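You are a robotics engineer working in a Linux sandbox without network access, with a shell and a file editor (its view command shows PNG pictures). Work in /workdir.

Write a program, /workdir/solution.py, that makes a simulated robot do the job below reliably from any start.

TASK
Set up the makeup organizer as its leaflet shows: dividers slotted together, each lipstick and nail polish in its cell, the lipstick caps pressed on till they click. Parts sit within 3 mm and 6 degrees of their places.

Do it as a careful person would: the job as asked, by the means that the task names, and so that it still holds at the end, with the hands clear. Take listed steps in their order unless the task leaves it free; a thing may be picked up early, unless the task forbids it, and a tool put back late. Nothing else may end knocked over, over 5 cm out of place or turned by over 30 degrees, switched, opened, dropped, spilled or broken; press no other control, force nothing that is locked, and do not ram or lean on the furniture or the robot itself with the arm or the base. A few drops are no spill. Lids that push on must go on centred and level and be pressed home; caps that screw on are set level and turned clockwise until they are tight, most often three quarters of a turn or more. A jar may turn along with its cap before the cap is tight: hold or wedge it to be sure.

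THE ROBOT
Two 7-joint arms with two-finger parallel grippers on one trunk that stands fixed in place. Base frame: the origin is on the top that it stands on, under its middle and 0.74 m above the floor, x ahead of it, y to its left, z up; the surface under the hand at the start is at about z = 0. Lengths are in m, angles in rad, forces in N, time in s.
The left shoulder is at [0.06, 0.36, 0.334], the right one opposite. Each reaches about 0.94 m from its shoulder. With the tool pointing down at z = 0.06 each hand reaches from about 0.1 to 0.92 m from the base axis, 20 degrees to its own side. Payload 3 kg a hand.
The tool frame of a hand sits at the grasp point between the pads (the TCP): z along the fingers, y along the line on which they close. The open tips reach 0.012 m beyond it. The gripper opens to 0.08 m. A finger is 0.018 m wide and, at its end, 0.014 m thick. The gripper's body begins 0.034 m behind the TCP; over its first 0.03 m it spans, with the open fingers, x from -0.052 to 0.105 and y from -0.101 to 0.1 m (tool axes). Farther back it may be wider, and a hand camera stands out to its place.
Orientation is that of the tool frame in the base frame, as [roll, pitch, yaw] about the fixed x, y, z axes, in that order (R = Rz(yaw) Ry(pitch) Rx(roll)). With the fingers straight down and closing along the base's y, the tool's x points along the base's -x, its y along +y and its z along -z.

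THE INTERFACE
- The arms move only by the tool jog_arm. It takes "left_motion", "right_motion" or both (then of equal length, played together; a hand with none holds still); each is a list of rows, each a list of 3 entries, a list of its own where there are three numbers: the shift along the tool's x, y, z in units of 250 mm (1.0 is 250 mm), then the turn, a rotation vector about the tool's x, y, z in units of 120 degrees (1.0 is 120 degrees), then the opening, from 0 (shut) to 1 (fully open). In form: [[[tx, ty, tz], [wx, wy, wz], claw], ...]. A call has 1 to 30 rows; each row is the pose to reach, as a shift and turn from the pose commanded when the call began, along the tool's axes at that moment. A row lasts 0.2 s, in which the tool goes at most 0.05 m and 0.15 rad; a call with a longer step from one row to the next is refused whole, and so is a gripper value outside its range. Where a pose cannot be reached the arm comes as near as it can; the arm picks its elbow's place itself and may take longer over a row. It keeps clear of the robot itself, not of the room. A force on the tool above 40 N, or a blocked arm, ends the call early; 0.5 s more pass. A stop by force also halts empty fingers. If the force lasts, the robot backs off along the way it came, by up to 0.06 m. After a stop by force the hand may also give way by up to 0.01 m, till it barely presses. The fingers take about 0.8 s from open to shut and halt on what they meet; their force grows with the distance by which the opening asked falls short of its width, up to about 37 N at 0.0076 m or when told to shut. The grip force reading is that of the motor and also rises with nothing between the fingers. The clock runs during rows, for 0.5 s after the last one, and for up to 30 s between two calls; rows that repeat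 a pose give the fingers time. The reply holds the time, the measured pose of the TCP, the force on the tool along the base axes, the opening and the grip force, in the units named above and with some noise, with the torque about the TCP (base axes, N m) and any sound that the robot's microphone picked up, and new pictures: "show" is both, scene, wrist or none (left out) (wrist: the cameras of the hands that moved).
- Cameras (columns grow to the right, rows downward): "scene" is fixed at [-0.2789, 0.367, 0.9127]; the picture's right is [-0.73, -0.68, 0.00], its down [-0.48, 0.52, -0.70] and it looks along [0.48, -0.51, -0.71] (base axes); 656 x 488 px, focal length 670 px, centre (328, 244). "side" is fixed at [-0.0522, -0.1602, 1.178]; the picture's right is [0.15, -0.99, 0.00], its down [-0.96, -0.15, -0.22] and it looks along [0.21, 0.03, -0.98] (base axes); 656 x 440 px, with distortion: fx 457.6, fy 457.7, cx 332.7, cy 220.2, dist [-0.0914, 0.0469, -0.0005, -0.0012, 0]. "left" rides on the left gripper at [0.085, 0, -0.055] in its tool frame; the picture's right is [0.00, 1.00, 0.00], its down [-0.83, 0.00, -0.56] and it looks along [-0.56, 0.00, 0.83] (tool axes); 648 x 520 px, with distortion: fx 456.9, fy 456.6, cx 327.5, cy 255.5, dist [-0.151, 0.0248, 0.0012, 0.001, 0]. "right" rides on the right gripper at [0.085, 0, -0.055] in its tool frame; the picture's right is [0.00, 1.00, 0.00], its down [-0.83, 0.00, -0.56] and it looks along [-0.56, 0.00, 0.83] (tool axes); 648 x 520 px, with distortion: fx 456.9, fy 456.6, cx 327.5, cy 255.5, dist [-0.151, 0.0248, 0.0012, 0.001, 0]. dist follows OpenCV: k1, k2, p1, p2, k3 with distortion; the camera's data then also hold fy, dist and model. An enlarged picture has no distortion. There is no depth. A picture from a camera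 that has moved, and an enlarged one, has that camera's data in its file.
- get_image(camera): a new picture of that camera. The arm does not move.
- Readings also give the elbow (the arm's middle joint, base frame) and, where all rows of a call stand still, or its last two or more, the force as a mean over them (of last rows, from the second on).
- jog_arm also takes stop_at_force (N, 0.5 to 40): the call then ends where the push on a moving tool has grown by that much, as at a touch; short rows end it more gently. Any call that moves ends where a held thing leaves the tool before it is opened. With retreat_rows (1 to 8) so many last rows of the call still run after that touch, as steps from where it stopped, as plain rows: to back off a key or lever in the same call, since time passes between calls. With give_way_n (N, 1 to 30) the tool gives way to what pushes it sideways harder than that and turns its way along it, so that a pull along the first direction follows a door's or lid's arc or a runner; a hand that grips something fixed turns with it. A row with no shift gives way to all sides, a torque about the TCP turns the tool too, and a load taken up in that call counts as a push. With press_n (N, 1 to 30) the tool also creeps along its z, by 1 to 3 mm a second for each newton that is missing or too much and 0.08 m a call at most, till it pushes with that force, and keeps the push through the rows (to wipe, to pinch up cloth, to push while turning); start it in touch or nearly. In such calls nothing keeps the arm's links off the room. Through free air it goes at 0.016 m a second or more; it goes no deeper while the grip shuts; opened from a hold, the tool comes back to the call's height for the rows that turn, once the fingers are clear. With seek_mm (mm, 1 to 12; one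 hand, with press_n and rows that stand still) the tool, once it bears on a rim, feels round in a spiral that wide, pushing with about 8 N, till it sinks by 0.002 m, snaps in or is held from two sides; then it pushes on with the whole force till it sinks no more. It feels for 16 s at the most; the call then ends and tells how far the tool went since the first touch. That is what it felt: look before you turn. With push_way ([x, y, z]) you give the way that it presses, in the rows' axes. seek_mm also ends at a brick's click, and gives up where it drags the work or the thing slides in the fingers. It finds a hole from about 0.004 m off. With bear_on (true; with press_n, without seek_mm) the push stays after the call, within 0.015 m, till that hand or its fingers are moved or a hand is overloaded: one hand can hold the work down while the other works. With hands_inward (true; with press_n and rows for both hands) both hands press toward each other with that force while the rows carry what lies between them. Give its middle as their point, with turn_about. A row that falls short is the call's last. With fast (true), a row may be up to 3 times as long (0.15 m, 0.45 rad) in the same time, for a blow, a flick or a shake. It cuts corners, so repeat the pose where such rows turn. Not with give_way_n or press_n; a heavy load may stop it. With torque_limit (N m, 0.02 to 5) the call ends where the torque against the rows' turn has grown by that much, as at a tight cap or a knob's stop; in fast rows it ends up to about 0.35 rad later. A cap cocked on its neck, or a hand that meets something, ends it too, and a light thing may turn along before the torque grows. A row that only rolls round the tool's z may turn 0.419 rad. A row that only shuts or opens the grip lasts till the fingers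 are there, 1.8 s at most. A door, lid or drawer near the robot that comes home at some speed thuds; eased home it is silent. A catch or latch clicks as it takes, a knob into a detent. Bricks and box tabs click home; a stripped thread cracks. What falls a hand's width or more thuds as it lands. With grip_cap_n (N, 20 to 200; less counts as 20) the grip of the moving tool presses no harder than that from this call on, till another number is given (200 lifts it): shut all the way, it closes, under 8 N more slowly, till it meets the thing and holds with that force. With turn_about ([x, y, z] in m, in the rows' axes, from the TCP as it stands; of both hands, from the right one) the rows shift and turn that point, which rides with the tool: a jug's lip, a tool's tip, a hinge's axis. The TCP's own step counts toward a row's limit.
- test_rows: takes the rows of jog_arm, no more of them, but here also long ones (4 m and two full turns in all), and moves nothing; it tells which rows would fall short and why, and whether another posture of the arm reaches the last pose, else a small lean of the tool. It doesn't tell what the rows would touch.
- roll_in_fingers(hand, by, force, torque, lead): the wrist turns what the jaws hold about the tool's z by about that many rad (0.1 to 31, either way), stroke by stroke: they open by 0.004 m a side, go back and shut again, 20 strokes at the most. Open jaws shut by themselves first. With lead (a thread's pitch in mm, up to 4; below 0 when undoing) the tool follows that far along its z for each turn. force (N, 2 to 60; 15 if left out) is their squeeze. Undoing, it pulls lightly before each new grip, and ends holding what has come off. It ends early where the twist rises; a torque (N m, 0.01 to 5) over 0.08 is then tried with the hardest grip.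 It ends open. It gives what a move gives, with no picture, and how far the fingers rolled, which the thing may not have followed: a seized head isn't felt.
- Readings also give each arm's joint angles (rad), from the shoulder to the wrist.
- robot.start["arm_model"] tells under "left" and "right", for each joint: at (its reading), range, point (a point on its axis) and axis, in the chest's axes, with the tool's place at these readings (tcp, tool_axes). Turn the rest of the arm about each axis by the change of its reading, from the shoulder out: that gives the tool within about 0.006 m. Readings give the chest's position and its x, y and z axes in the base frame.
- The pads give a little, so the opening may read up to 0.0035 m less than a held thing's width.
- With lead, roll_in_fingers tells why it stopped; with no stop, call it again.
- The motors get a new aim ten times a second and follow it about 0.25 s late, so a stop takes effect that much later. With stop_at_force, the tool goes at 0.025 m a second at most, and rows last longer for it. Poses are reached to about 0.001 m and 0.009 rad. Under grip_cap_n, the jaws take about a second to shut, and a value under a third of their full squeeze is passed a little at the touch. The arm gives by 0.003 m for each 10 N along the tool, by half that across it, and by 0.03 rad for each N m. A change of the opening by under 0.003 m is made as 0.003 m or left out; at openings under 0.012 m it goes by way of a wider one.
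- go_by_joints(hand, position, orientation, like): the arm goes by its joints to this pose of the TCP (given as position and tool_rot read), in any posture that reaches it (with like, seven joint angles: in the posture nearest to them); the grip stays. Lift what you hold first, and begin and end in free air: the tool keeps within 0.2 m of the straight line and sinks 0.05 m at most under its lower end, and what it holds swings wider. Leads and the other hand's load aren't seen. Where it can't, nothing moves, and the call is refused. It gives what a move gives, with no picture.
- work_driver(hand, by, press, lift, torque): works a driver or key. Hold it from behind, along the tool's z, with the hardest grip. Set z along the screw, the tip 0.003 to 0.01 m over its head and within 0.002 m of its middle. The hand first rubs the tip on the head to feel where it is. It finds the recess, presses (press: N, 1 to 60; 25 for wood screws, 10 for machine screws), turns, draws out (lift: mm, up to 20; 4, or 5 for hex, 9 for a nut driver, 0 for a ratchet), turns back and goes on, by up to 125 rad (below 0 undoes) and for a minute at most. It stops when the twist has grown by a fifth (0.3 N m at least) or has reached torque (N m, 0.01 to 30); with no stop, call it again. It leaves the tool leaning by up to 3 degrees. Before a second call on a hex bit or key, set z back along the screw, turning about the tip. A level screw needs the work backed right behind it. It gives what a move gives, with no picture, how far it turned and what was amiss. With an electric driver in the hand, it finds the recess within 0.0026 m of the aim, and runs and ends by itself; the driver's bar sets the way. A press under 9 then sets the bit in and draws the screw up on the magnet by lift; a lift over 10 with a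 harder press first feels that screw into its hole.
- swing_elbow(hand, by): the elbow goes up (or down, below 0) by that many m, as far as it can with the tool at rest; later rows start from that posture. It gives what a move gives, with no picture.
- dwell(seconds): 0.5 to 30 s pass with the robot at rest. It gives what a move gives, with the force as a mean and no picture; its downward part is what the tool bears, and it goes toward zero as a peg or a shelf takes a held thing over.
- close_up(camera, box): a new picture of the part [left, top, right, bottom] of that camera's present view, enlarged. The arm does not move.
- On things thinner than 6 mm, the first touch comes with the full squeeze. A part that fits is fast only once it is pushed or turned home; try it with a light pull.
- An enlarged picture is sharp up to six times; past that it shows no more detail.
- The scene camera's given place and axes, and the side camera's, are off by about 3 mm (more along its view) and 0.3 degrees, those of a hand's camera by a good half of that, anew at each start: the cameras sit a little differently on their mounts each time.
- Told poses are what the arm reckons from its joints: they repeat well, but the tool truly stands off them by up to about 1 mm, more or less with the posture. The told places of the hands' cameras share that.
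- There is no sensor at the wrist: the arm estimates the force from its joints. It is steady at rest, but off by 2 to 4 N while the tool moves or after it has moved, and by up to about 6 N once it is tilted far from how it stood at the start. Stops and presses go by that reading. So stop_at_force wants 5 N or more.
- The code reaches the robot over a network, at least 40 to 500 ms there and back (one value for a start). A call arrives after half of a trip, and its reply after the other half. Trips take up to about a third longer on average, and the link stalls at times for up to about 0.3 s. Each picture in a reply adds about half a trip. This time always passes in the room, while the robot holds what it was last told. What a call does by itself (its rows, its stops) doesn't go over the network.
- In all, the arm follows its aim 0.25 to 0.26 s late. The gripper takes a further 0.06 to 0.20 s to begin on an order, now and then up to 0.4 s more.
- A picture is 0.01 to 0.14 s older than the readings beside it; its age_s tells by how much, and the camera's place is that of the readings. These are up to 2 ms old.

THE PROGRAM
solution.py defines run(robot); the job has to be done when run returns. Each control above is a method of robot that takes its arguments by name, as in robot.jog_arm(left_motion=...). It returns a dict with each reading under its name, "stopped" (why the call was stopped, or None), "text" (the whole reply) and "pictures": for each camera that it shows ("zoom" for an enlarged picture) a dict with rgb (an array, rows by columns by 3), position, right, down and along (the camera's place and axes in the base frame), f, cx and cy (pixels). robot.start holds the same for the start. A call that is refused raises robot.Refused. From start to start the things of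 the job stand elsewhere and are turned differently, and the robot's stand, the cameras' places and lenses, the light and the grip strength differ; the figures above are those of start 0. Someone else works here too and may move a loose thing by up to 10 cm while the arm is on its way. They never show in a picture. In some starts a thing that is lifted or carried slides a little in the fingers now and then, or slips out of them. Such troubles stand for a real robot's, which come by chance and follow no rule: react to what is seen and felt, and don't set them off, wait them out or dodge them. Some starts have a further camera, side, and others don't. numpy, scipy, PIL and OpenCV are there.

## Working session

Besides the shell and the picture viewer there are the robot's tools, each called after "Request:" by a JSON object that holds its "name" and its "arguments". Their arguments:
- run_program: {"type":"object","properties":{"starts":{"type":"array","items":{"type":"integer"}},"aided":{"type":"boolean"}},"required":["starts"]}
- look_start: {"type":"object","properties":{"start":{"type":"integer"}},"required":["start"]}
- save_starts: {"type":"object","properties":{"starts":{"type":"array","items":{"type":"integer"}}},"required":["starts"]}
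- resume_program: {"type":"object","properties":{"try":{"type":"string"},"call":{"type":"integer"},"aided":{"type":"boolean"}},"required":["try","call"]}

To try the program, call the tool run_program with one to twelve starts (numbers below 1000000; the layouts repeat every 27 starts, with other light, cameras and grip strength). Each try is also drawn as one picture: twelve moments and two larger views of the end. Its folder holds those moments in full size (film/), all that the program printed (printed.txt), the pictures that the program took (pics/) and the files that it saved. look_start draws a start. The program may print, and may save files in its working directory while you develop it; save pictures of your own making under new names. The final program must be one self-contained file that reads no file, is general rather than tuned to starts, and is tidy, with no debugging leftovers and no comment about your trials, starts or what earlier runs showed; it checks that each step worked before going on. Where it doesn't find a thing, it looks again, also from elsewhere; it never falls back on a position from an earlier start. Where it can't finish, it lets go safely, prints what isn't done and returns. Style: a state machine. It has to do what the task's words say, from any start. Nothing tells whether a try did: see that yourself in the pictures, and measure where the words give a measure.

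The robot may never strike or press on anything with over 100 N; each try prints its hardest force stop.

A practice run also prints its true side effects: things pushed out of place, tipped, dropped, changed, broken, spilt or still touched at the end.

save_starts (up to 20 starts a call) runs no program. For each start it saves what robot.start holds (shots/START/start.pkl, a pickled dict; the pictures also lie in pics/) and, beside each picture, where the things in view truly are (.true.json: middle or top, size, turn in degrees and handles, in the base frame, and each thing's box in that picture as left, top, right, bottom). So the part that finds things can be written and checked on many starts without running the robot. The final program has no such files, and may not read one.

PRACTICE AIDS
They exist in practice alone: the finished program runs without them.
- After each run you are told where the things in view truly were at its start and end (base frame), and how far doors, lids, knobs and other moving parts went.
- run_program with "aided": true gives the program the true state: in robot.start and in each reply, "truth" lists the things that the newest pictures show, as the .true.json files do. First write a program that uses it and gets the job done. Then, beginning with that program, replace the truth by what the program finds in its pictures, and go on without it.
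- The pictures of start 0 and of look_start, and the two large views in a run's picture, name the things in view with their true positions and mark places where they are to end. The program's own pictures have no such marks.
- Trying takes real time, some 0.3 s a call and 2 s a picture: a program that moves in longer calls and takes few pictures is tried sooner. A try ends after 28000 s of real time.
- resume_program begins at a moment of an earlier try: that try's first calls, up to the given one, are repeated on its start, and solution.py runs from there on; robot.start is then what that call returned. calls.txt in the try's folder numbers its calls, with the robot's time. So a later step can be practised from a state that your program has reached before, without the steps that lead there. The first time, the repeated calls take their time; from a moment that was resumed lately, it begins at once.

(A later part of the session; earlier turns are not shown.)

```bash
cd /workdir; awk '$2>700 && $2<1000 {printf "%s:%s:%s  ", $1,$2,substr($4,1,5)} END{print ""}' runs/030_start133/calls.txt; ls runs/030_start133/pics | grep png | sort -n | awk -F_ '$1>420 && $1<560' | tr '\n' ' '; cat dev/dbg.py; cat dev/resume.py; cat dev/build.sh
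```

```text
411:700.5:jog_a  412:702.8:go_by  413:705.0:go_by  414:706.0:go_by  415:706.1:get_i  416:706.4:close  417:707.4:jog_a  418:712.8:jog_a  419:716.7:jog_a  420:717.7:jog_a  421:718.7:jog_a  422:719.7:jog_a  423:720.7:jog_a  424:721.7:jog_a  425:722.7:jog_a  426:723.7:jog_a  427:726.2:jog_a  428:727.6:jog_a  429:727.7:get_i  430:728.1:close  431:736.9:jog_a  432:739.6:go_by  433:742.2:go_by  434:744.1:go_by  435:745.8:go_by  436:747.4:go_by  437:748.5:jog_a  438:749.5:jog_a  439:750.5:jog_a  440:751.4:jog_a  441:752.1:jog_a  442:752.9:jog_a  443:754.9:go_by  444:756.8:go_by  445:758.9:go_by  446:760.1:jog_a  447:761.3:jog_a  448:762.5:jog_a  449:770.6:jog_a  450:772.2:go_by  451:773.1:jog_a  452:774.0:jog_a  453:774.8:jog_a  454:775.6:jog_a  455:776.5:jog_a  456:777.3:jog_a  457:779.0:go_by  458:780.7:jog_a  459:782.3:jog_a  460:783.9:jog_a  461:793.1:jog_a  462:794.8:go_by  463:796.4:go_by  464:797.3:jog_a  465:798.1:jog_a  466:799.0:jog_a  467:799.8:jog_a  468:800.5:jog_a  469:801.4:jog_a  470:802.2:jog_a  471:803.9:go_by  472:805.4:go_by  473:807.3:go_by  474:808.6:jog_a  475:809.8:jog_a  476:811.0:jog_a  477:820.1:go_by  478:821.6:go_by  479:821.7:get_i  480:823.7:go_by  481:825.4:go_by  482:825.5:get_i  483:827.5:go_by  484:829.4:go_by  485:831.2:go_by  486:831.2:get_i  487:833.2:go_by  488:834.9:go_by  489:835.0:get_i  490:837.1:go_by  491:837.2:get_i  492:840.0:go_by  493:842.0:go_by  494:844.7:go_by  495:846.6:go_by  496:848.7:go_by  497:848.8:get_i  498:851.0:go_by  499:853.0:go_by  500:855.7:go_by  501:857.8:go_by  502:859.1:go_by  503:859.2:get_i  504:861.7:go_by  505:863.3:go_by  506:863.4:get_i  507:865.1:go_by  508:866.8:go_by  509:868.4:go_by  510:868.5:get_i  511:871.2:go_by  512:872.8:go_by  513:873.9:go_by  514:876.9:go_by  515:879.0:go_by  516:879.1:get_i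  517:882.2:go_by  518:884.5:go_by  519:886.5:go_by  520:888.4:go_by  521:888.5:get_i  522:891.4:go_by  523:893.5:go_by  524:894.9:go_by  525:895.0:get_i  526:897.5:go_by  527:899.8:go_by  528:902.2:go_by  529:903.9:go_by  530:905.2:go_by  531:906.6:go_by  532:906.7:get_i  533:908.7:go_by  534:910.4:go_by  535:910.5:get_i  536:912.3:go_by  537:912.4:get_i  538:913.9:go_by  539:916.1:go_by  540:916.2:get_i  541:917.7:go_by  542:919.0:go_by  543:920.9:go_by  544:922.7:go_by  545:922.8:get_i  546:924.9:go_by  547:925.0:get_i  548:927.1:go_by  549:928.9:go_by  550:930.7:go_by  551:930.8:get_i  552:933.6:go_by  553:933.7:get_i  554:935.7:go_by  555:935.8:get_i  556:937.9:go_by  557:940.3:go_by  558:943.0:go_by  559:944.9:go_by  560:947.0:go_by  561:947.1:get_i  562:949.3:go_by  563:952.0:go_by  564:953.9:go_by  565:955.4:go_by  566:955.5:get_i  567:957.9:go_by  568:960.1:go_by  569:962.7:go_by  570:964.0:go_by  571:965.3:go_by  572:965.4:get_i  573:967.3:go_by  574:969.8:go_by  575:972.1:go_by  576:973.7:go_by  577:975.6:go_by  578:977.5:go_by  579:977.5:get_i  580:979.2:go_by  581:980.7:go_by  582:980.8:get_i  583:982.7:go_by  584:984.5:go_by  585:987.0:go_by  586:987.1:get_i  587:989.8:go_by  588:992.3:go_by  589:993.7:go_by  590:995.0:go_by  591:995.1:get_i  592:996.6:go_by  593:998.0:go_by  594:999.9:go_by  
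421_right.png 429_left.png 430_zoom.png 433_left.png 434_zoom.png 440_left.png 441_zoom.png 445_left.png 446_zoom.png 450_left.png 451_zoom.png 457_left.png 458_zoom.png 463_left.png 464_zoom.png 478_left.png 479_zoom.png 541_right.png 544_right.png 548_right.png 551_right.png 553_right.png 

# ---- dev only
import pickle, time as _time, os, sys as _sys, builtins as _b, traceback as _tb
np.set_printoptions(precision=3, suppress=True, linewidth=200)
_LOG=open('log.txt','w',buffering=1); _T0=_time.time()
def log(*a): _b.print(*a,file=_LOG)
def print(*a): log('>>',*a); (_b.print(*a) if str(a[0]).startswith(('setback','not done','END')) else None)
def short(r): return ' | '.join(l for l in r['text'].split('\n') if not l.startswith(('left_','right_','chest','time','left joints','right joints','truth','stops so far')))[:260]
def _mm(v): return '['+' '.join('%.1f'%(x*1e3) for x in v)+']'
def _tw(t): return _mm(t[:3])+'('+' '.join('%.2f'%(x/DEG) for x in t[3:])+')'
class Spy:
    def __init__(s, robot):
        s.r=robot; s.start=robot.start; s.Refused=robot.Refused; s.n=0; s.last=robot.start; s.truth=robot.start.get('truth'); s.tag=''; s.pic=None
    def __getattr__(s, name):
        def f(**kw):
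            s.flush()
            try: r=getattr(s.r,name)(**kw)
            except s.Refused as e:
                log('  REFUSED',name,e); raise
            s.n+=1
            if r.get('truth'): s.truth=r['truth']
            if 'time' in r and name not in('get_image','close_up'):
                s.last=r
                h=kw.get('hand') or ('left' if 'left_motion' in kw else 'right')
                extra=short(r)
                if extra or r['stopped'] or (name=='jog_arm' and s.tag not in('survey','calibrate')):
                    log('    #%d %.1f %s %s p%s F%s gap %.1f/%.0f %s'%(s.n,r['time'],name[:3],h[0],_mm(r[h+'_position']),r[h+'_ft_force'],r[h+'_finger_gap']*1e3,r[h+'_grasp_force'],extra))
            for c,p in r.get('pictures',{}).items():
                d={k:v for k,v in p.items() if k!='rgb'}
                d['png']=cv2.imencode('.png',p['rgb'][:,:,::-1])[1]
                d['camera']=kw.get('camera');d['truth']=r.get('truth');d['tag']=s.tag
                d['state']={k:v for k,v in s.last.items() if k.startswith(('left_','right_'))}
                d['n']=s.n; d['before']=s.model(); s.pic=d; log('    #%d picture'%s.n)
            return r
        return f
    def model(s):
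        J=s.job; A=J.all; idx=lambda b: None if b is None else b.name if isinstance(b,Arm) else A.index(b); cp=lambda m: None if m is None else m.copy()
        return dict(high=J.table.high.copy(),things=[(idx(t.base),cp(t.local),dict(mouth=t.examined,kind=t.kind,hold=cp(t.hold),last_seen=cp(t.last_seen),gone=t not in J.table.things)) for t in A],
            arms={a.name:(a.mount_error.copy(),a.mat_tint,a.held_gap,a.opening) for a in J.driver.arms},
            job=dict(place=J.place and J.places.index(J.place),arm=J.arm and J.arm.name,grasp=J.grasp and tuple(J.grasp._replace(thing=idx(J.grasp.thing))),
                     target=J.target and (J.target.cost,J.target.arm.name,J.target.pose,J.target.joints,J.target.way),aims={a.name:a.aim for a in J.driver.arms},cal={a.name:a.calibrated for a in J.driver.arms}))
    def flush(s):
        if s.pic: s.pic['after']=s.model(); pickle.dump(s.pic,open('p%04d.pkl'%s.pic['n'],'wb')); s.pic=None
def _vs_truth(th):
    c=[t for t in (SPY.truth or []) if t['name']==(th.name.replace('capped ','') if th.kind!=TRAY else 'makeup organizer')]
    if not c or th.pose is None: return ''
    mid=th.middle if th.kind!=CAPPED else apply(th.pose,(0,0,0.0325)); t=min(c,key=lambda t:norm(mid-t['centre']))
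    return ' vs truth %s tilt %.0f/%s'%(_mm(mid-t['centre']),math.acos(min(1,th.pose[2,2]))/DEG,t.get('tilt'))
_lose=Thing.lose
def _lose2(s): log('      LOST',s.name); _lose(s)
Thing.lose=_lose2
_find=Table.find
def _find2(s,t,v):
    r=_find(s,t,v)
    if r and SPY.tag!='survey': log('      FOUND',t.name,_mm(t.middle),'up',t.pose[2,:3],_vs_truth(t))
    return r
Table.find=_find2
class Stop(BaseException): pass
def _wrap(name):
    f=getattr(Job,name)
    def g(s):
        SPY.tag=name
        log('%s #%d [%.0fs] %s'%(name.upper(),SPY.n,SPY.last['time'],'%s %s tilt %.0f'%(s.grasp.thing.name,s.arm.name,tilt(s.target.pose)/DEG) if name in('approach','insert','set_down') else ''))
        SPY.flush(); pickle.dump(dict(state=name,model=SPY.model(),readings={k:v for k,v in SPY.last.items() if k.startswith(('left_','right_'))},start={k:v for k,v in SPY.start.items() if k in('arm_model','chest position')}),open('s%04d.pkl'%SPY.n,'wb'))
        HOOK(s,name)
        return f(s)
    g.__name__=name; setattr(Job,name,g)
for _n in STATES if 'STATES' in globals() else 'survey calibrate search choose approach take carry insert set_down check press recover finish inspect examine give_up check_seating draw_out'.split():
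    if hasattr(Job,_n): _wrap(_n)
def HOOK(job,name):
    if job.setbacks.total()>=LIMIT: raise Stop
LIMIT=20; RESUME=None
def _load(T,A,arms,m):
    T.high=m.get('high',T.high)
    for n,a in arms.items(): a.mount_error,a.mat_tint,a.held_gap,a.opening=m['arms'][n]
    for t,(b,l,c) in zip(A,m['things']):
        t.base=None if b is None else arms[b] if isinstance(b,str) else A[b]; t.local=l
        if isinstance(b,str): arms[b].load=t
        if isinstance(c,dict):
            t.become(c['kind']); t.examined=c.get('mouth',False); t.hold=c['hold']; t.last_seen=c['last_seen']
            if c['gone']: T.parts.remove(t)
def _resume(J,R):
    m=R['model']; arms={a.name:a for a in J.driver.arms}; _load(J.table,J.all,arms,m); j=m['job']
    J.place=None if j['place'] is None else J.places[j['place']]; J.arm=arms.get(j['arm'])
    if j['grasp']: J.grasp=Grasp(*j['grasp']); J.grasp=J.grasp._replace(thing=J.all[J.grasp.thing])
    if j['target']: t=j['target']; J.target=Reach(t[0],arms[t[1]],t[2],t[3],t[4] if len(t)>4 else UP)
    for n,a in arms.items(): a.aim=j['aims'][n]; a.calibrated=j['cal'][n]
    J.survey=getattr(J,R['state'])
_mh=Table.measure_held
def _mh2(s,th,v):
    global QUIET
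    h=th.hold; QUIET=True; r=_mh(s,th,v); QUIET=False; t=twist_between(np.eye(4),th.local@inverse(h))
    log('      held %s s=%.2f %s%s%s'%(th.name,r,_tw(t),_vs_truth(th),' SLIP'*(th.hold is not h))); return r
Table.measure_held=_mh2
_me=Table.measure
def _me2(s,th,vs):
    p=th.pose; m=th.middle; r=_me(s,th,vs)
    if vs and SPY.tag not in('survey','calibrate') and _sys._getframe(1).f_code.co_name!='settle':
        log('      fit %s s=%.2f d%s(%.1f)%s'%(th.name,r,_mm(th.middle-m),Rotation.from_matrix(th.pose[:3,:3]@p[:3,:3].T).as_rotvec()[2]/DEG,_vs_truth(th)))
    return r
Table.measure=_me2
_ms=Table.measure_seating
def _ms2(s,th,seat,vs):
    r=_ms(s,th,seat,vs); log('      seating %s s=%.2f %s%s'%(th.name,r,_tw(twist_between(seat,th.pose)),_vs_truth(th))); return r
Table.measure_seating=_ms2
_cal=calibrate
def calibrate(arm,views,table):
    r=_cal(arm,views,table); log('      cal',arm.name,len(views),'%.2f'%(r*1e3),_tw(twist_between(np.eye(4),arm.mount_error))); return r
_gbj=Driver.go_by_joints
def _gbj2(s,arm,j):
    r=_gbj(s,arm,j)
    if not r: log('      go_by_joints missed',arm.name,j,arm.joints-j,s.reply['stopped'])
    return r
Driver.go_by_joints=_gbj2
def run(robot):
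    global SPY
    SPY=Spy(robot)
    if RESUME: SPY.start={**SPY.start,**RESUME['start']}; SPY.n=RESUME['n']
    job=SPY.job=Job(SPY); job.all=job.table.things
    if RESUME: _resume(job,RESUME)
    try: job.run()
    except Stop: print('END stopped by dev hook')
    except Exception: log(_tb.format_exc()); print('END crash',_tb.format_exc()[-300:])
    SPY.flush(); print('END t=%.0f real=%.0f setbacks=%d'%(SPY.last['time'],_time.time()-_T0,job.setbacks.total()))
    log('FINAL',[(pl.name,[round(x,1) for x in np.array(pl.miss(pl.occupant()))/(MM,DEG)]) for pl in job.places if pl.occupant()])
# resume.py RUN N [state] [extra.py]: build a dev solution that goes on from call N of that run
import sys,glob,pickle,base64,os
run,n=sys.argv[1],int(sys.argv[2]); R=pickle.load(open(glob.glob('/workdir/runs/%s/s%04d.pkl'%(run,n))[0],'rb')); R['n']=n
if len(sys.argv)>3 and sys.argv[3]!='-': R['state']=sys.argv[3]
open('/workdir/tmp/res.py','w').write('\nimport base64\nRESUME=pickle.loads(base64.b64decode(%r))\n'%base64.b64encode(pickle.dumps(R)))
os.system('./build.sh src/*.py dbg.py ../tmp/res.py '+' '.join(sys.argv[4:])); print(R['state'])
#!/bin/bash
# build.sh files...
cd /workdir/dev; cat "$@" > ../solution.py; python3 -m py_compile ../solution.py
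```

```bash
cd /workdir; for d in runs/027_*; do echo $d $(grep -c "did not go in" $d/printed.txt) $(grep -h setback $d/printed.txt | sort | uniq -c | tr '\n' ';' | cut -c1-250); done; cat dev/sm dev/lg; cd dev; ./build.sh src/*.py dbg.py
```

```text
runs/027_start54 2 1 END t=1674 real=2204 setbacks=2; 2 setback: the lipstick cap did not go in;
runs/027_start55 2 1 END t=1541 real=1948 setbacks=4; 2 setback: the lipstick cap did not go in; 1 setback: the lipstick cap is not where it was; 1 setback: the right arm found no way;
runs/027_start57 4 1 END t=1620 real=2126 setbacks=6; 4 setback: the lipstick cap did not go in; 2 setback: the right arm found no way;
runs/027_start59 1 1 END t=1499 real=1935 setbacks=1; 1 setback: the lipstick cap did not go in;
runs/027_start62 0 1 END t=1797 real=2057 setbacks=1; 1 setback: things near the lipstick cap have moved;
runs/027_start64 2 1 END t=1667 real=2128 setbacks=3; 1 setback: the lipstick cap is not where it was; 2 setback: the short divider did not go in;
runs/027_start68 0 1 END t=1444 real=1752 setbacks=0;
runs/027_start69 0 1 END t=1590 real=2023 setbacks=0;
runs/027_start70 0 1 END t=1892 real=2222 setbacks=0;
runs/027_start72 0 1 END t=1538 real=1920 setbacks=0;
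runs/027_start73 0 1 END t=1650 real=1324 setbacks=20; 6 setback: not found: long divider; 2 setback: the hand met something on its way to the long divider; 9 setback: the long divider is not where it was; 1 setback: the long divider slipped o
runs/027_start75 1 1 END t=1333 real=1690 setbacks=1; 1 setback: the lipstick cap did not go in;
#!/usr/bin/env python3
# sm RUN [width]: one-line story of a run (exact name) or of all runs with that prefix
import sys,glob,os,re
a=sys.argv[1].rstrip('/'); W=int(sys.argv[2]) if len(sys.argv)>2 else 2500
ds=['/workdir/runs/'+a] if os.path.isdir('/workdir/runs/'+a) else sorted(glob.glob('/workdir/runs/'+a+'*'))
for d in ds:
    out=[]
    for l in open(d+'/log.txt'):
        l=l.strip()
        if not re.search(r'^APPROACH|^SET_DOWN|^SEARCH|>>|LOST|FOUND|SLIP|missed|REFUSED',l): continue
        if 'REFUSED' in l: l='REF'
        elif 'missed' in l: l='miss'
        elif 'SLIP' in l:
            m=re.search(r'\[(\S+) \S+ (\S+)\]\(\S+ (\S+) ',l); l='slip(%s,%s,%s)'%m.groups()
        for x,y in ((r'^APPROACH #(\d+) \S+ ',r'; #\1 '),('>> inserted .* left ','in '),('>> setback: (the )?','!!'),('>> ',''),(' tilt ',' '),(' vs truth',''),('lipstick cap','cap'),('lipstick','lip'),('nail polish','pol'),(r'!!.* did not go in','!'),(r'SET_DOWN #(\d+) \S+',r'SD\1'),(' divider',''),(r'pressed (-?\d*\.\d)\d* True',r'pr\1'),(' right ',' R'),(' left ',' L')): l=re.sub(x,y,l)
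        if out and out[-1][0]==l: out[-1][1]+=1
        else: out.append([l,1])
    print('==',os.path.basename(d),'|'.join(l+(' x%d'%n if n>1 else '') for l,n in out).replace('|;',';').replace('|!|','!|')[:W])
#!/usr/bin/env python3
# lg RUN a b [regex]: log lines between calls a and b
import sys,re
run,a,b=sys.argv[1],int(sys.argv[2]),int(sys.argv[3]); rx=sys.argv[4] if len(sys.argv)>4 else '.'
n=0
for l in open('/workdir/runs/%s/log.txt'%run):
    m=re.search(r'#(\d+)',l)
    if m: n=int(m.group(1))
    if a<=n<=b and re.search(rx,l) and not l.rstrip().endswith('picture'): print(('' if m else '%d '%n)+l.strip().replace('lipstick cap','cap').replace(' vs truth',' vs')[:170])
```

Request:
{"name": "run_program", "arguments": {"starts": [133,130], "aided": true}}

```text
start 133: the program ran to its end; ended at 2138 s after 1343 calls; force stops 0; side effects: none; picture: runs/031_start133/film.png
truly, at the start (base frame, m): makeup organizer middle [0.155, -0.125, 0.017], turned 116.0 degrees; long divider middle [0.492, 0.249, 0.022], turned -85.0 degrees; short divider middle [0.452, 0.246, 0.022], turned -85.0 degrees; short divider middle [0.412, 0.243, 0.022], turned -85.0 degrees; short divider middle [0.372, 0.239, 0.022], turned -85.0 degrees; red lipstick middle [0.465, -0.146, 0.033], turned 121.0 degrees; red nail polish middle [0.373, -0.043, 0.036], turned 6.0 degrees; pink lipstick middle [0.311, -0.052, 0.033], turned -36.0 degrees; pink nail polish middle [0.386, -0.112, 0.036], turned -118.0 degrees; orange lipstick middle [0.452, -0.227, 0.033], turned 58.0 degrees; orange nail polish middle [0.303, -0.19, 0.036], turned 106.0 degrees; purple lipstick middle [0.453, -0.042, 0.033], turned 86.0 degrees; purple nail polish middle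 [0.367, -0.404, 0.036], turned 30.0 degrees; lipstick cap middle [0.191, 0.057, 0.012], turned -36.0 degrees; lipstick cap middle [0.531, -0.371, 0.012], turned 123.0 degrees; lipstick cap middle [0.173, -0.302, 0.012], turned -31.0 degrees
truly, at the end (base frame, m): makeup organizer middle [0.155, -0.126, 0.017], turned 116.0 degrees; long divider middle [0.159, -0.124, 0.024], turned 116.0 degrees; short divider middle [0.155, -0.126, 0.024], turned -154.0 degrees; short divider middle [0.172, -0.162, 0.024], turned -154.0 degrees; short divider middle [0.138, -0.09, 0.024], turned -154.0 degrees; red lipstick middle [0.2, -0.171, 0.043], turned -33.0 degrees; red nail polish middle [0.373, -0.043, 0.036], turned 6.0 degrees; pink lipstick middle [0.181, -0.134, 0.043], turned -114.0 degrees; pink nail polish middle [0.386, -0.112, 0.036], turned -118.0 degrees; orange lipstick middle [0.165, -0.098, 0.043], turned -36.0 degrees; orange nail polish middle [0.303, -0.19, 0.036], turned 106.0 degrees; purple lipstick middle [0.147, -0.063, 0.043], turned 52.0 degrees; purple nail polish middle [0.367, -0.404, 0.036], turned 30.0 degrees; lipstick cap middle [0.2, -0.171, 0.063], turned -37.0 degrees; lipstick cap middle [0.531, -0.371, 0.012], turned 123.0 degrees; lipstick cap middle [0.173, -0.302, 0.012], turned -31.0 degrees
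setback: the lipstick cap did not go in
setback: the lipstick cap did not go in
setback: the right arm found no way
setback: the right arm found no way
setback: the right arm found no way
setback: not found: lipstick cap
setback: not found: lipstick cap
setback: not found: lipstick cap
setback: not found: lipstick cap
setback: not found: lipstick cap
setback: not found: lipstick cap
setback: not found: lipstick cap
setback: not found: lipstick cap
setback: not found: lipstick cap
setback: not found: lipstick cap
setback: not found: lipstick cap
setback: not found: lipstick cap
setback: not found: lipstick cap
not done: cap of the pink lipstick
not done: cap of the orange lipstick
not done: cap of the purple lipstick
not done: red nail polish
not done: pink nail polish
not done: orange nail polish
not done: purple nail polish
END t=2138 real=2048 setbacks=18

start 130: the program ran to its end; ended at 1329 s after 742 calls; force stops 0; side effects: none; picture: runs/031_start130/film.png
truly, at the start (base frame, m): makeup organizer middle [0.386, 0.005, 0.017], turned 11.0 degrees; long divider middle [0.423, 0.255, 0.022], turned -104.0 degrees; short divider middle [0.384, 0.265, 0.022], turned -104.0 degrees; short divider middle [0.345, 0.274, 0.022], turned -104.0 degrees; short divider middle [0.307, 0.284, 0.022], turned -104.0 degrees; red lipstick middle [0.104, -0.23, 0.033], turned 145.0 degrees; red nail polish middle [0.35, 0.165, 0.036], turned -56.0 degrees; pink lipstick middle [0.44, -0.214, 0.033], turned -89.0 degrees; pink nail polish middle [0.319, -0.329, 0.036], turned -102.0 degrees; orange lipstick middle [0.154, -0.252, 0.033], turned -90.0 degrees; orange nail polish middle [0.203, -0.17, 0.036], turned -13.0 degrees; purple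 lipstick middle [0.294, -0.107, 0.033], turned -9.0 degrees; purple nail polish middle [0.402, -0.381, 0.036], turned -85.0 degrees; lipstick cap middle [0.333, -0.492, 0.012], turned -20.0 degrees; lipstick cap middle [0.53, -0.4, 0.012], turned 78.0 degrees; lipstick cap middle [0.367, -0.101, 0.012], turned -81.0 degrees
truly, at the end (base frame, m): makeup organizer middle [0.386, 0.005, 0.017], turned 11.0 degrees; long divider middle [0.386, 0.001, 0.024], turned -170.0 degrees; short divider middle [0.386, 0.005, 0.024], turned 101.0 degrees; short divider middle [0.346, -0.002, 0.024], turned 101.0 degrees; short divider middle [0.425, 0.011, 0.024], turned 101.0 degrees; red lipstick middle [0.331, -0.026, 0.043], turned 33.0 degrees; red nail polish middle [0.324, 0.009, 0.046], turned 10.0 degrees; pink lipstick middle [0.369, -0.019, 0.043], turned -18.0 degrees; pink nail polish middle [0.363, 0.016, 0.046], turned -169.0 degrees; orange lipstick middle [0.41, -0.012, 0.043], turned -139.0 degrees; orange nail polish middle [0.402, 0.024, 0.046], turned 11.0 degrees; purple lipstick middle [0.448, -0.004, 0.043], turned -88.0 degrees; purple nail polish middle [0.442, 0.031, 0.046], turned 11.0 degrees; lipstick cap middle [0.331, -0.026, 0.063], turned 40.0 degrees; lipstick cap middle [0.369, -0.019, 0.063], turned -19.0 degrees; lipstick cap middle [0.448, -0.004, 0.063], turned 56.0 degrees
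END t=1329 real=1555 setbacks=0
```

```bash
cd /workdir/dev; ./sm 031_start133 1800; grep -n "found no way" ../runs/031_start133/log.txt | head; n=$(grep -n "found no way" ../runs/031_start133/log.txt | head -1 | cut -d: -f1); sed -n "$((n-40)),$((n+75))p" ../runs/031_start133/log.txt | cut -c1-260
```

```text
== 031_start133 ; #78 long L0; #115 short L0; #149 short L0; #183 short L0; #223 red lip L0; #255 pink lip L0; #285 orange lip L0; #317 purple lip L12; #377 cap L46|slip(-2.4,-1.5,-0.13)|! x2; #457 cap R52|REF|miss|REF|miss|REF|miss|!!right arm found no way; #475 cap R52|REF x2|miss|REF x2|miss|REF|miss|!!right arm found no way; #491 cap R52|REF|miss|REF x2|miss|REF|miss|!!right arm found no way|LOST cap|SEARCH #507 [874s]|!!not found: cap|SEARCH #566 [971s]|!!not found: cap|SEARCH #630 [1071s]|!!not found: cap|SEARCH #686 [1152s]|!!not found: cap|SEARCH #761 [1270s]|!!not found: cap|SEARCH #820 [1360s]|!!not found: cap|SEARCH #892 [1476s]|!!not found: cap|SEARCH #952 [1568s]|!!not found: cap|SEARCH #1017 [1669s]|!!not found: cap|SEARCH #1080 [1762s]|!!not found: cap|SEARCH #1136 [1844s]|!!not found: cap|SEARCH #1200 [1941s]|!!not found: cap|SEARCH #1267 [2048s]|!!not found: cap|not done: cap of the pink lip|not done: cap of the orange lip|not done: cap of the purple lip|not done: red pol|not done: pink pol|not done: orange pol|not done: purple pol|END t=2138 real=2048 setbacks=18
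596:  REFUSED go_by_joints it found no way there; nothing moved
601:  REFUSED go_by_joints it found no way there; nothing moved
606:  REFUSED go_by_joints it found no way there; nothing moved
611:>> setback: the right arm found no way
616:  REFUSED go_by_joints it found no way there; nothing moved
620:  REFUSED go_by_joints it found no way there; nothing moved
624:  REFUSED go_by_joints it found no way there; nothing moved
628:  REFUSED go_by_joints it found no way there; nothing moved
632:  REFUSED go_by_joints it found no way there; nothing moved
637:>> setback: the right arm found no way
      fit red lipstick s=0.78 d[0.1 -0.3 0.0](-0.0) vs truth [0.6 -0.0 0.1] tilt 0/0
    #431 746.9 jog l p[204.0 -173.7 93.0] F[-0.9, -1.3, -3.1] gap 23.4/23 
    #432 751.9 jog l p[204.5 -174.0 71.2] F[-0.3, -2.2, -2.0] gap 23.4/24 
    #433 753.3 jog l p[204.5 -174.0 71.1] F[-0.3, -2.2, -1.9] gap 30.4/0 
    #434 755.9 jog l p[204.1 -173.6 101.8] F[0.0, -2.6, -3.8] gap 30.4/0 
    #435 757.3 jog l p[203.9 -173.7 156.0] F[-1.3, -0.9, -4.8] gap 30.4/0 
CHECK #435 [757s] 
    #436 picture
      fit tray s=0.78 d[-0.1 0.3 -0.3](-0.2) vs truth [-0.0 0.5 -0.6] tilt 0/0
      fit lipstick cap s=0.72 d[-0.5 0.5 0.9](-0.0) vs truth [-0.2 0.6 -0.6] tilt 0/0
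    #437 picture
      fit lipstick cap s=0.81 d[0.1 -0.1 0.3](-0.0) vs truth [-0.2 0.5 -0.3] tilt 0/0
CHOOSE #437 [757s] 
PRESS #437 [757s] 
    #438 759.5 jog l p[203.8 -173.9 155.7] F[-1.3, -0.9, -4.8] gap 0.0/18 
    #442 picture
      fit tray s=0.72 d[-0.0 -0.1 0.1](-0.0) vs truth [-0.0 0.5 -0.4] tilt 0/0
      fit lipstick cap s=0.69 d[0.1 -0.1 -0.0](-0.0) vs truth [0.0 0.4 -0.2] tilt 0/0
    #443 picture
      fit lipstick cap s=0.76 d[0.2 -0.3 0.0](0.0) vs truth [0.2 0.1 -0.2] tilt 0/0
    #444 766.5 jog l p[200.1 -170.7 177.7] F[-1.4, -0.1, 0.4] gap 0.0/17 
    #445 771.9 jog l p[200.4 -170.9 106.4] F[-0.9, -1.2, 0.5] gap 0.0/17 
    #446 775.9 jog l p[200.5 -170.9 94.2] F[0.1, -1.1, 0.8] gap 0.0/17 stopped in row 16 (left hand): the force on the tool changed by as much as was asked; the commanded pose now lies on the row's line, as far along as the tool got
    #447 776.9 jog l p[199.8 -171.4 94.4] F[0.4, 0.4, 3.8] gap 0.0/18 
    #448 777.9 jog l p[199.8 -171.2 94.3] F[1.3, 0.0, 5.1] gap 0.0/17 
    #449 778.8 jog l p[200.2 -171.7 94.1] F[-0.9, 0.3, 9.1] gap 0.0/17 
    #450 779.8 jog l p[200.1 -171.4 94.0] F[-1.0, 0.0, 11.2] gap 0.0/17 
    #451 780.8 jog l p[200.6 -171.5 93.6] F[-2.1, 0.7, 11.7] gap 0.0/17 
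    #452 781.8 jog l p[200.6 -171.6 93.5] F[-2.3, 0.6, 13.8] gap 0.0/17 
    #453 782.8 jog l p[200.5 -170.9 92.7] F[-1.4, 0.5, 14.7] gap 0.0/18 heard: snap
    #454 785.4 jog l p[199.5 -168.9 115.6] F[-0.7, -0.6, -2.5] gap 0.0/17 
    #455 786.8 jog l p[199.2 -168.5 170.5] F[-1.8, -1.1, -3.3] gap 0.0/17 
    #456 picture
      fit tray s=0.73 d[-0.1 0.0 0.1](-0.1) vs truth [-0.2 0.5 -0.4] tilt 0/0
      fit red capped lipstick s=0.70 d[-0.3 -0.0 -0.1](0.0) vs truth [-0.1 -0.0 -0.2] tilt 0/0
    #457 picture
      fit red capped lipstick s=0.77 d[0.3 -0.4 0.1](-0.0) vs truth [0.2 -0.4 -0.1] tilt 0/0
CHOOSE #457 [787s] 
APPROACH #457 [787s] lipstick cap right tilt 52
    #458 796.1 jog r p[375.7 -684.1 349.5] F[0.7, 0.2, 0.5] gap 48.0/0 
  REFUSED go_by_joints it found no way there; nothing moved
    #464 807.9 jog r p[269.9 -305.8 164.9] F[0.8, -0.1, 0.9] gap 48.0/0 
    #465 808.8 jog r p[221.5 -297.8 130.6] F[2.5, 0.8, -0.1] gap 48.0/0 
    #466 809.8 jog r p[185.8 -299.4 110.3] F[2.2, 1.0, -1.5] gap 48.0/0 right hand out of reach, approached as far as the arm can: row 2 (row 2: the arm would meet the robot's body; short by 0.017 m and 0.035 rad)
      go_by_joints missed right [-1.234 -0.938  1.664  2.937  1.024  1.717 -0.5  ] [ 0.11   0.484 -0.283  0.034 -0.284 -0.37   0.268] None
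  REFUSED go_by_joints it found no way there; nothing moved
    #467 810.7 jog r p[186.2 -299.4 110.4] F[1.2, 1.0, -0.4] gap 48.0/0 
    #468 811.5 jog r p[186.2 -299.4 110.4] F[1.1, 1.0, -0.4] gap 48.0/0 
    #469 812.3 jog r p[186.2 -299.4 110.4] F[1.2, 1.0, -0.4] gap 48.0/0 
      go_by_joints missed right [-1.179 -0.696  1.523  2.954  0.882  1.532 -0.366] [ 0.055  0.242 -0.142  0.017 -0.144 -0.185  0.132] None
  REFUSED go_by_joints it found no way there; nothing moved
    #473 820.4 jog r p[283.1 -251.4 199.6] F[3.0, 1.7, -1.0] gap 48.0/0 
    #474 821.6 jog r p[231.0 -274.6 145.7] F[3.2, 1.0, 0.5] gap 48.0/0 
    #475 822.8 jog r p[184.9 -294.5 112.6] F[2.1, 0.3, -2.3] gap 48.0/0 right hand out of reach, approached as far as the arm can: row 3 (row 3: the arm would meet the robot's body; short by 0.019 m and 0.07 rad)
      go_by_joints missed right [-1.234 -0.938  1.664  2.937  1.024  1.717 -0.5  ] [ 0.562  0.723 -0.809  0.061 -0.514 -0.521  0.476] None
>> setback: the right arm found no way
RECOVER #475 [823s] 
CHOOSE #475 [823s] 
APPROACH #475 [823s] lipstick cap right tilt 52
    #476 831.3 jog r p[184.9 -294.4 112.5] F[2.0, 0.3, -2.4] gap 53.0/0 
  REFUSED go_by_joints it found no way there; nothing moved
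    #477 832.2 jog r p[185.3 -292.9 113.3] F[1.2, 0.4, -2.6] gap 53.0/0 
    #478 833.0 jog r p[183.9 -292.0 112.4] F[1.4, 1.4, -2.1] gap 53.0/0 
    #479 833.9 jog r p[183.0 -292.2 112.4] F[0.5, 2.5, -2.3] gap 53.0/0 
  REFUSED go_by_joints it found no way there; nothing moved
    #480 834.7 jog r p[183.8 -290.8 113.7] F[2.3, 0.5, -1.2] gap 53.0/0 
    #481 835.5 jog r p[182.2 -292.2 112.2] F[1.2, 0.4, -1.4] gap 53.0/0 right hand out of reach, approached as far as the arm can: row 1 (row 1: the arm would meet the robot's body; short by 0.004 m and 0.017 rad)
      go_by_joints missed right [ 0.196 -0.081 -0.037  3.004  0.275  1.115  0.078] [-0.842 -0.128  0.91  -0.011  0.212  0.081 -0.134] None
  REFUSED go_by_joints it found no way there; nothing moved
    #483 837.8 jog r p[180.9 -291.4 112.9] F[2.7, 1.8, -0.8] gap 53.0/0 
    #484 838.6 jog r p[180.9 -291.4 112.6] F[2.5, 1.6, 0.2] gap 53.0/0 
    #485 839.4 jog r p[180.9 -291.4 112.6] F[2.5, 1.6, 0.2] gap 53.0/0 
  REFUSED go_by_joints it found no way there; nothing moved
    #486 840.3 jog r p[182.1 -290.2 114.5] F[0.2, 0.3, -0.1] gap 53.0/0 
    #487 841.1 jog r p[181.8 -290.1 113.6] F[0.9, 1.5, -2.4] gap 53.0/0 right hand out of reach, approached as far as the arm can: row 1 (row 1: the arm would meet the robot's body; short by 0.005 m and 0.017 rad)
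      go_by_joints missed right [ 0.196 -0.081 -0.037  3.004  0.275  1.115  0.078] [-0.576 -0.09   0.627 -0.007  0.147  0.061 -0.09 ] None
  REFUSED go_by_joints it found no way there; nothing moved
    #489 844.7 jog r p[405.9 -280.3 228.3] F[1.8, 0.9, 0.8] gap 53.0/0 
    #490 846.5 jog r p[296.8 -290.7 144.7] F[2.4, 0.6, -1.1] gap 53.0/0 
    #491 848.1 jog r p[182.3 -299.6 105.5] F[2.3, 1.8, -0.9] gap 53.0/0 right hand out of reach, approached as far as the arm can: row 5 (row 5: the arm would meet the robot's body; short by 0.012 m and 0.035 rad)
      go_by_joints missed right [ 0.196 -0.081 -0.037  3.004  0.275  1.115  0.078] [-0.008 -0.012  0.011 -0.018 -0.008  0.007  0.002] None
>> setback: the right arm found no way
RECOVER #491 [848s] 
CHOOSE #491 [848s] 
APPROACH #491 [848s] lipstick cap right tilt 52
    #492 856.5 jog r p[182.7 -299.6 105.6] F[2.3, 1.7, -0.8] gap 48.0/0 
  REFUSED go_by_joints it found no way there; nothing moved
    #495 860.6 jog r p[186.0 -293.3 116.7] F[1.7, 1.9, -1.2] gap 48.0/0 
    #496 861.4 jog r p[184.0 -295.0 114.0] F[2.5, 1.7, -0.3] gap 48.0/0 right hand out of reach, approached as far as the arm can: row 1 (row 1: the arm would meet the robot's body; short by 0.006 m and 0.035 rad)
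      go_by_joints missed right [-1.204 -0.425  1.467  2.99   0.747  1.326 -0.228] [ 0.44   0.156 -0.498  0.014 -0.182 -0.103  0.144] None
  REFUSED go_by_joints it found no way there; nothing moved
    #497 862.3 jog r p[184.0 -295.0 114.1] F[2.7, 2.0, -0.2] gap 48.0/0 
    #498 863.1 jog r p[184.0 -295.0 114.1] F[2.6, 1.9, -0.3] gap 48.0/0 
    #499 863.9 jog r p[184.0 -295.0 114.1] F[2.8, 2.0, -0.3] gap 48.0/0 
  REFUSED go_by_joints it found no way there; nothing moved
    #500 864.8 jog r p[185.9 -294.6 116.3] F[-0.1, -1.1, -1.5] gap 48.0/0 
    #501 865.5 jog r p[184.6 -295.0 114.2] F[1.3, 0.9, -1.6] gap 48.0/0 right hand out of reach, approached as far as the arm can: row 1 (row 1: the arm would meet the robot's body; short by 0.004 m and 0.017 rad)
      go_by_joints missed right [-1.204 -0.425  1.467  2.99   0.747  1.326 -0.228] [ 0.441  0.154 -0.5    0.012 -0.183 -0.103  0.144] None
  REFUSED go_by_joints it found no way there; nothing moved
    #505 871.9 jog r p[295.1 -284.1 161.8] F[2.5, 1.2, -1.8] gap 48.0/0 
    #506 873.1 jog r p[234.1 -294.5 126.9] F[2.1, 1.9, -0.6] gap 48.0/0 
    #507 874.3 jog r p[186.7 -299.2 108.1] F[1.0, 1.5, -2.8] gap 48.0/0 right hand out of reach, approached as far as the arm can: row 3 (row 3: the arm would meet the robot's body; short by 0.017 m and 0.052 rad)
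      go_by_joints missed right [-1.204 -0.425  1.467  2.99   0.747  1.326 -0.228] [ 0.693  0.271 -0.825  0.01  -0.307 -0.178  0.252] None
>> setback: the right arm found no way
RECOVER #507 [874s] 
CHOOSE #507 [874s] 
      LOST lipstick cap
SEARCH #507 [874s] 
    #510 picture
    #513 picture
    #518 picture
    #522 picture
    #525 picture
    #529 picture
    #534 picture
    #536 picture
```

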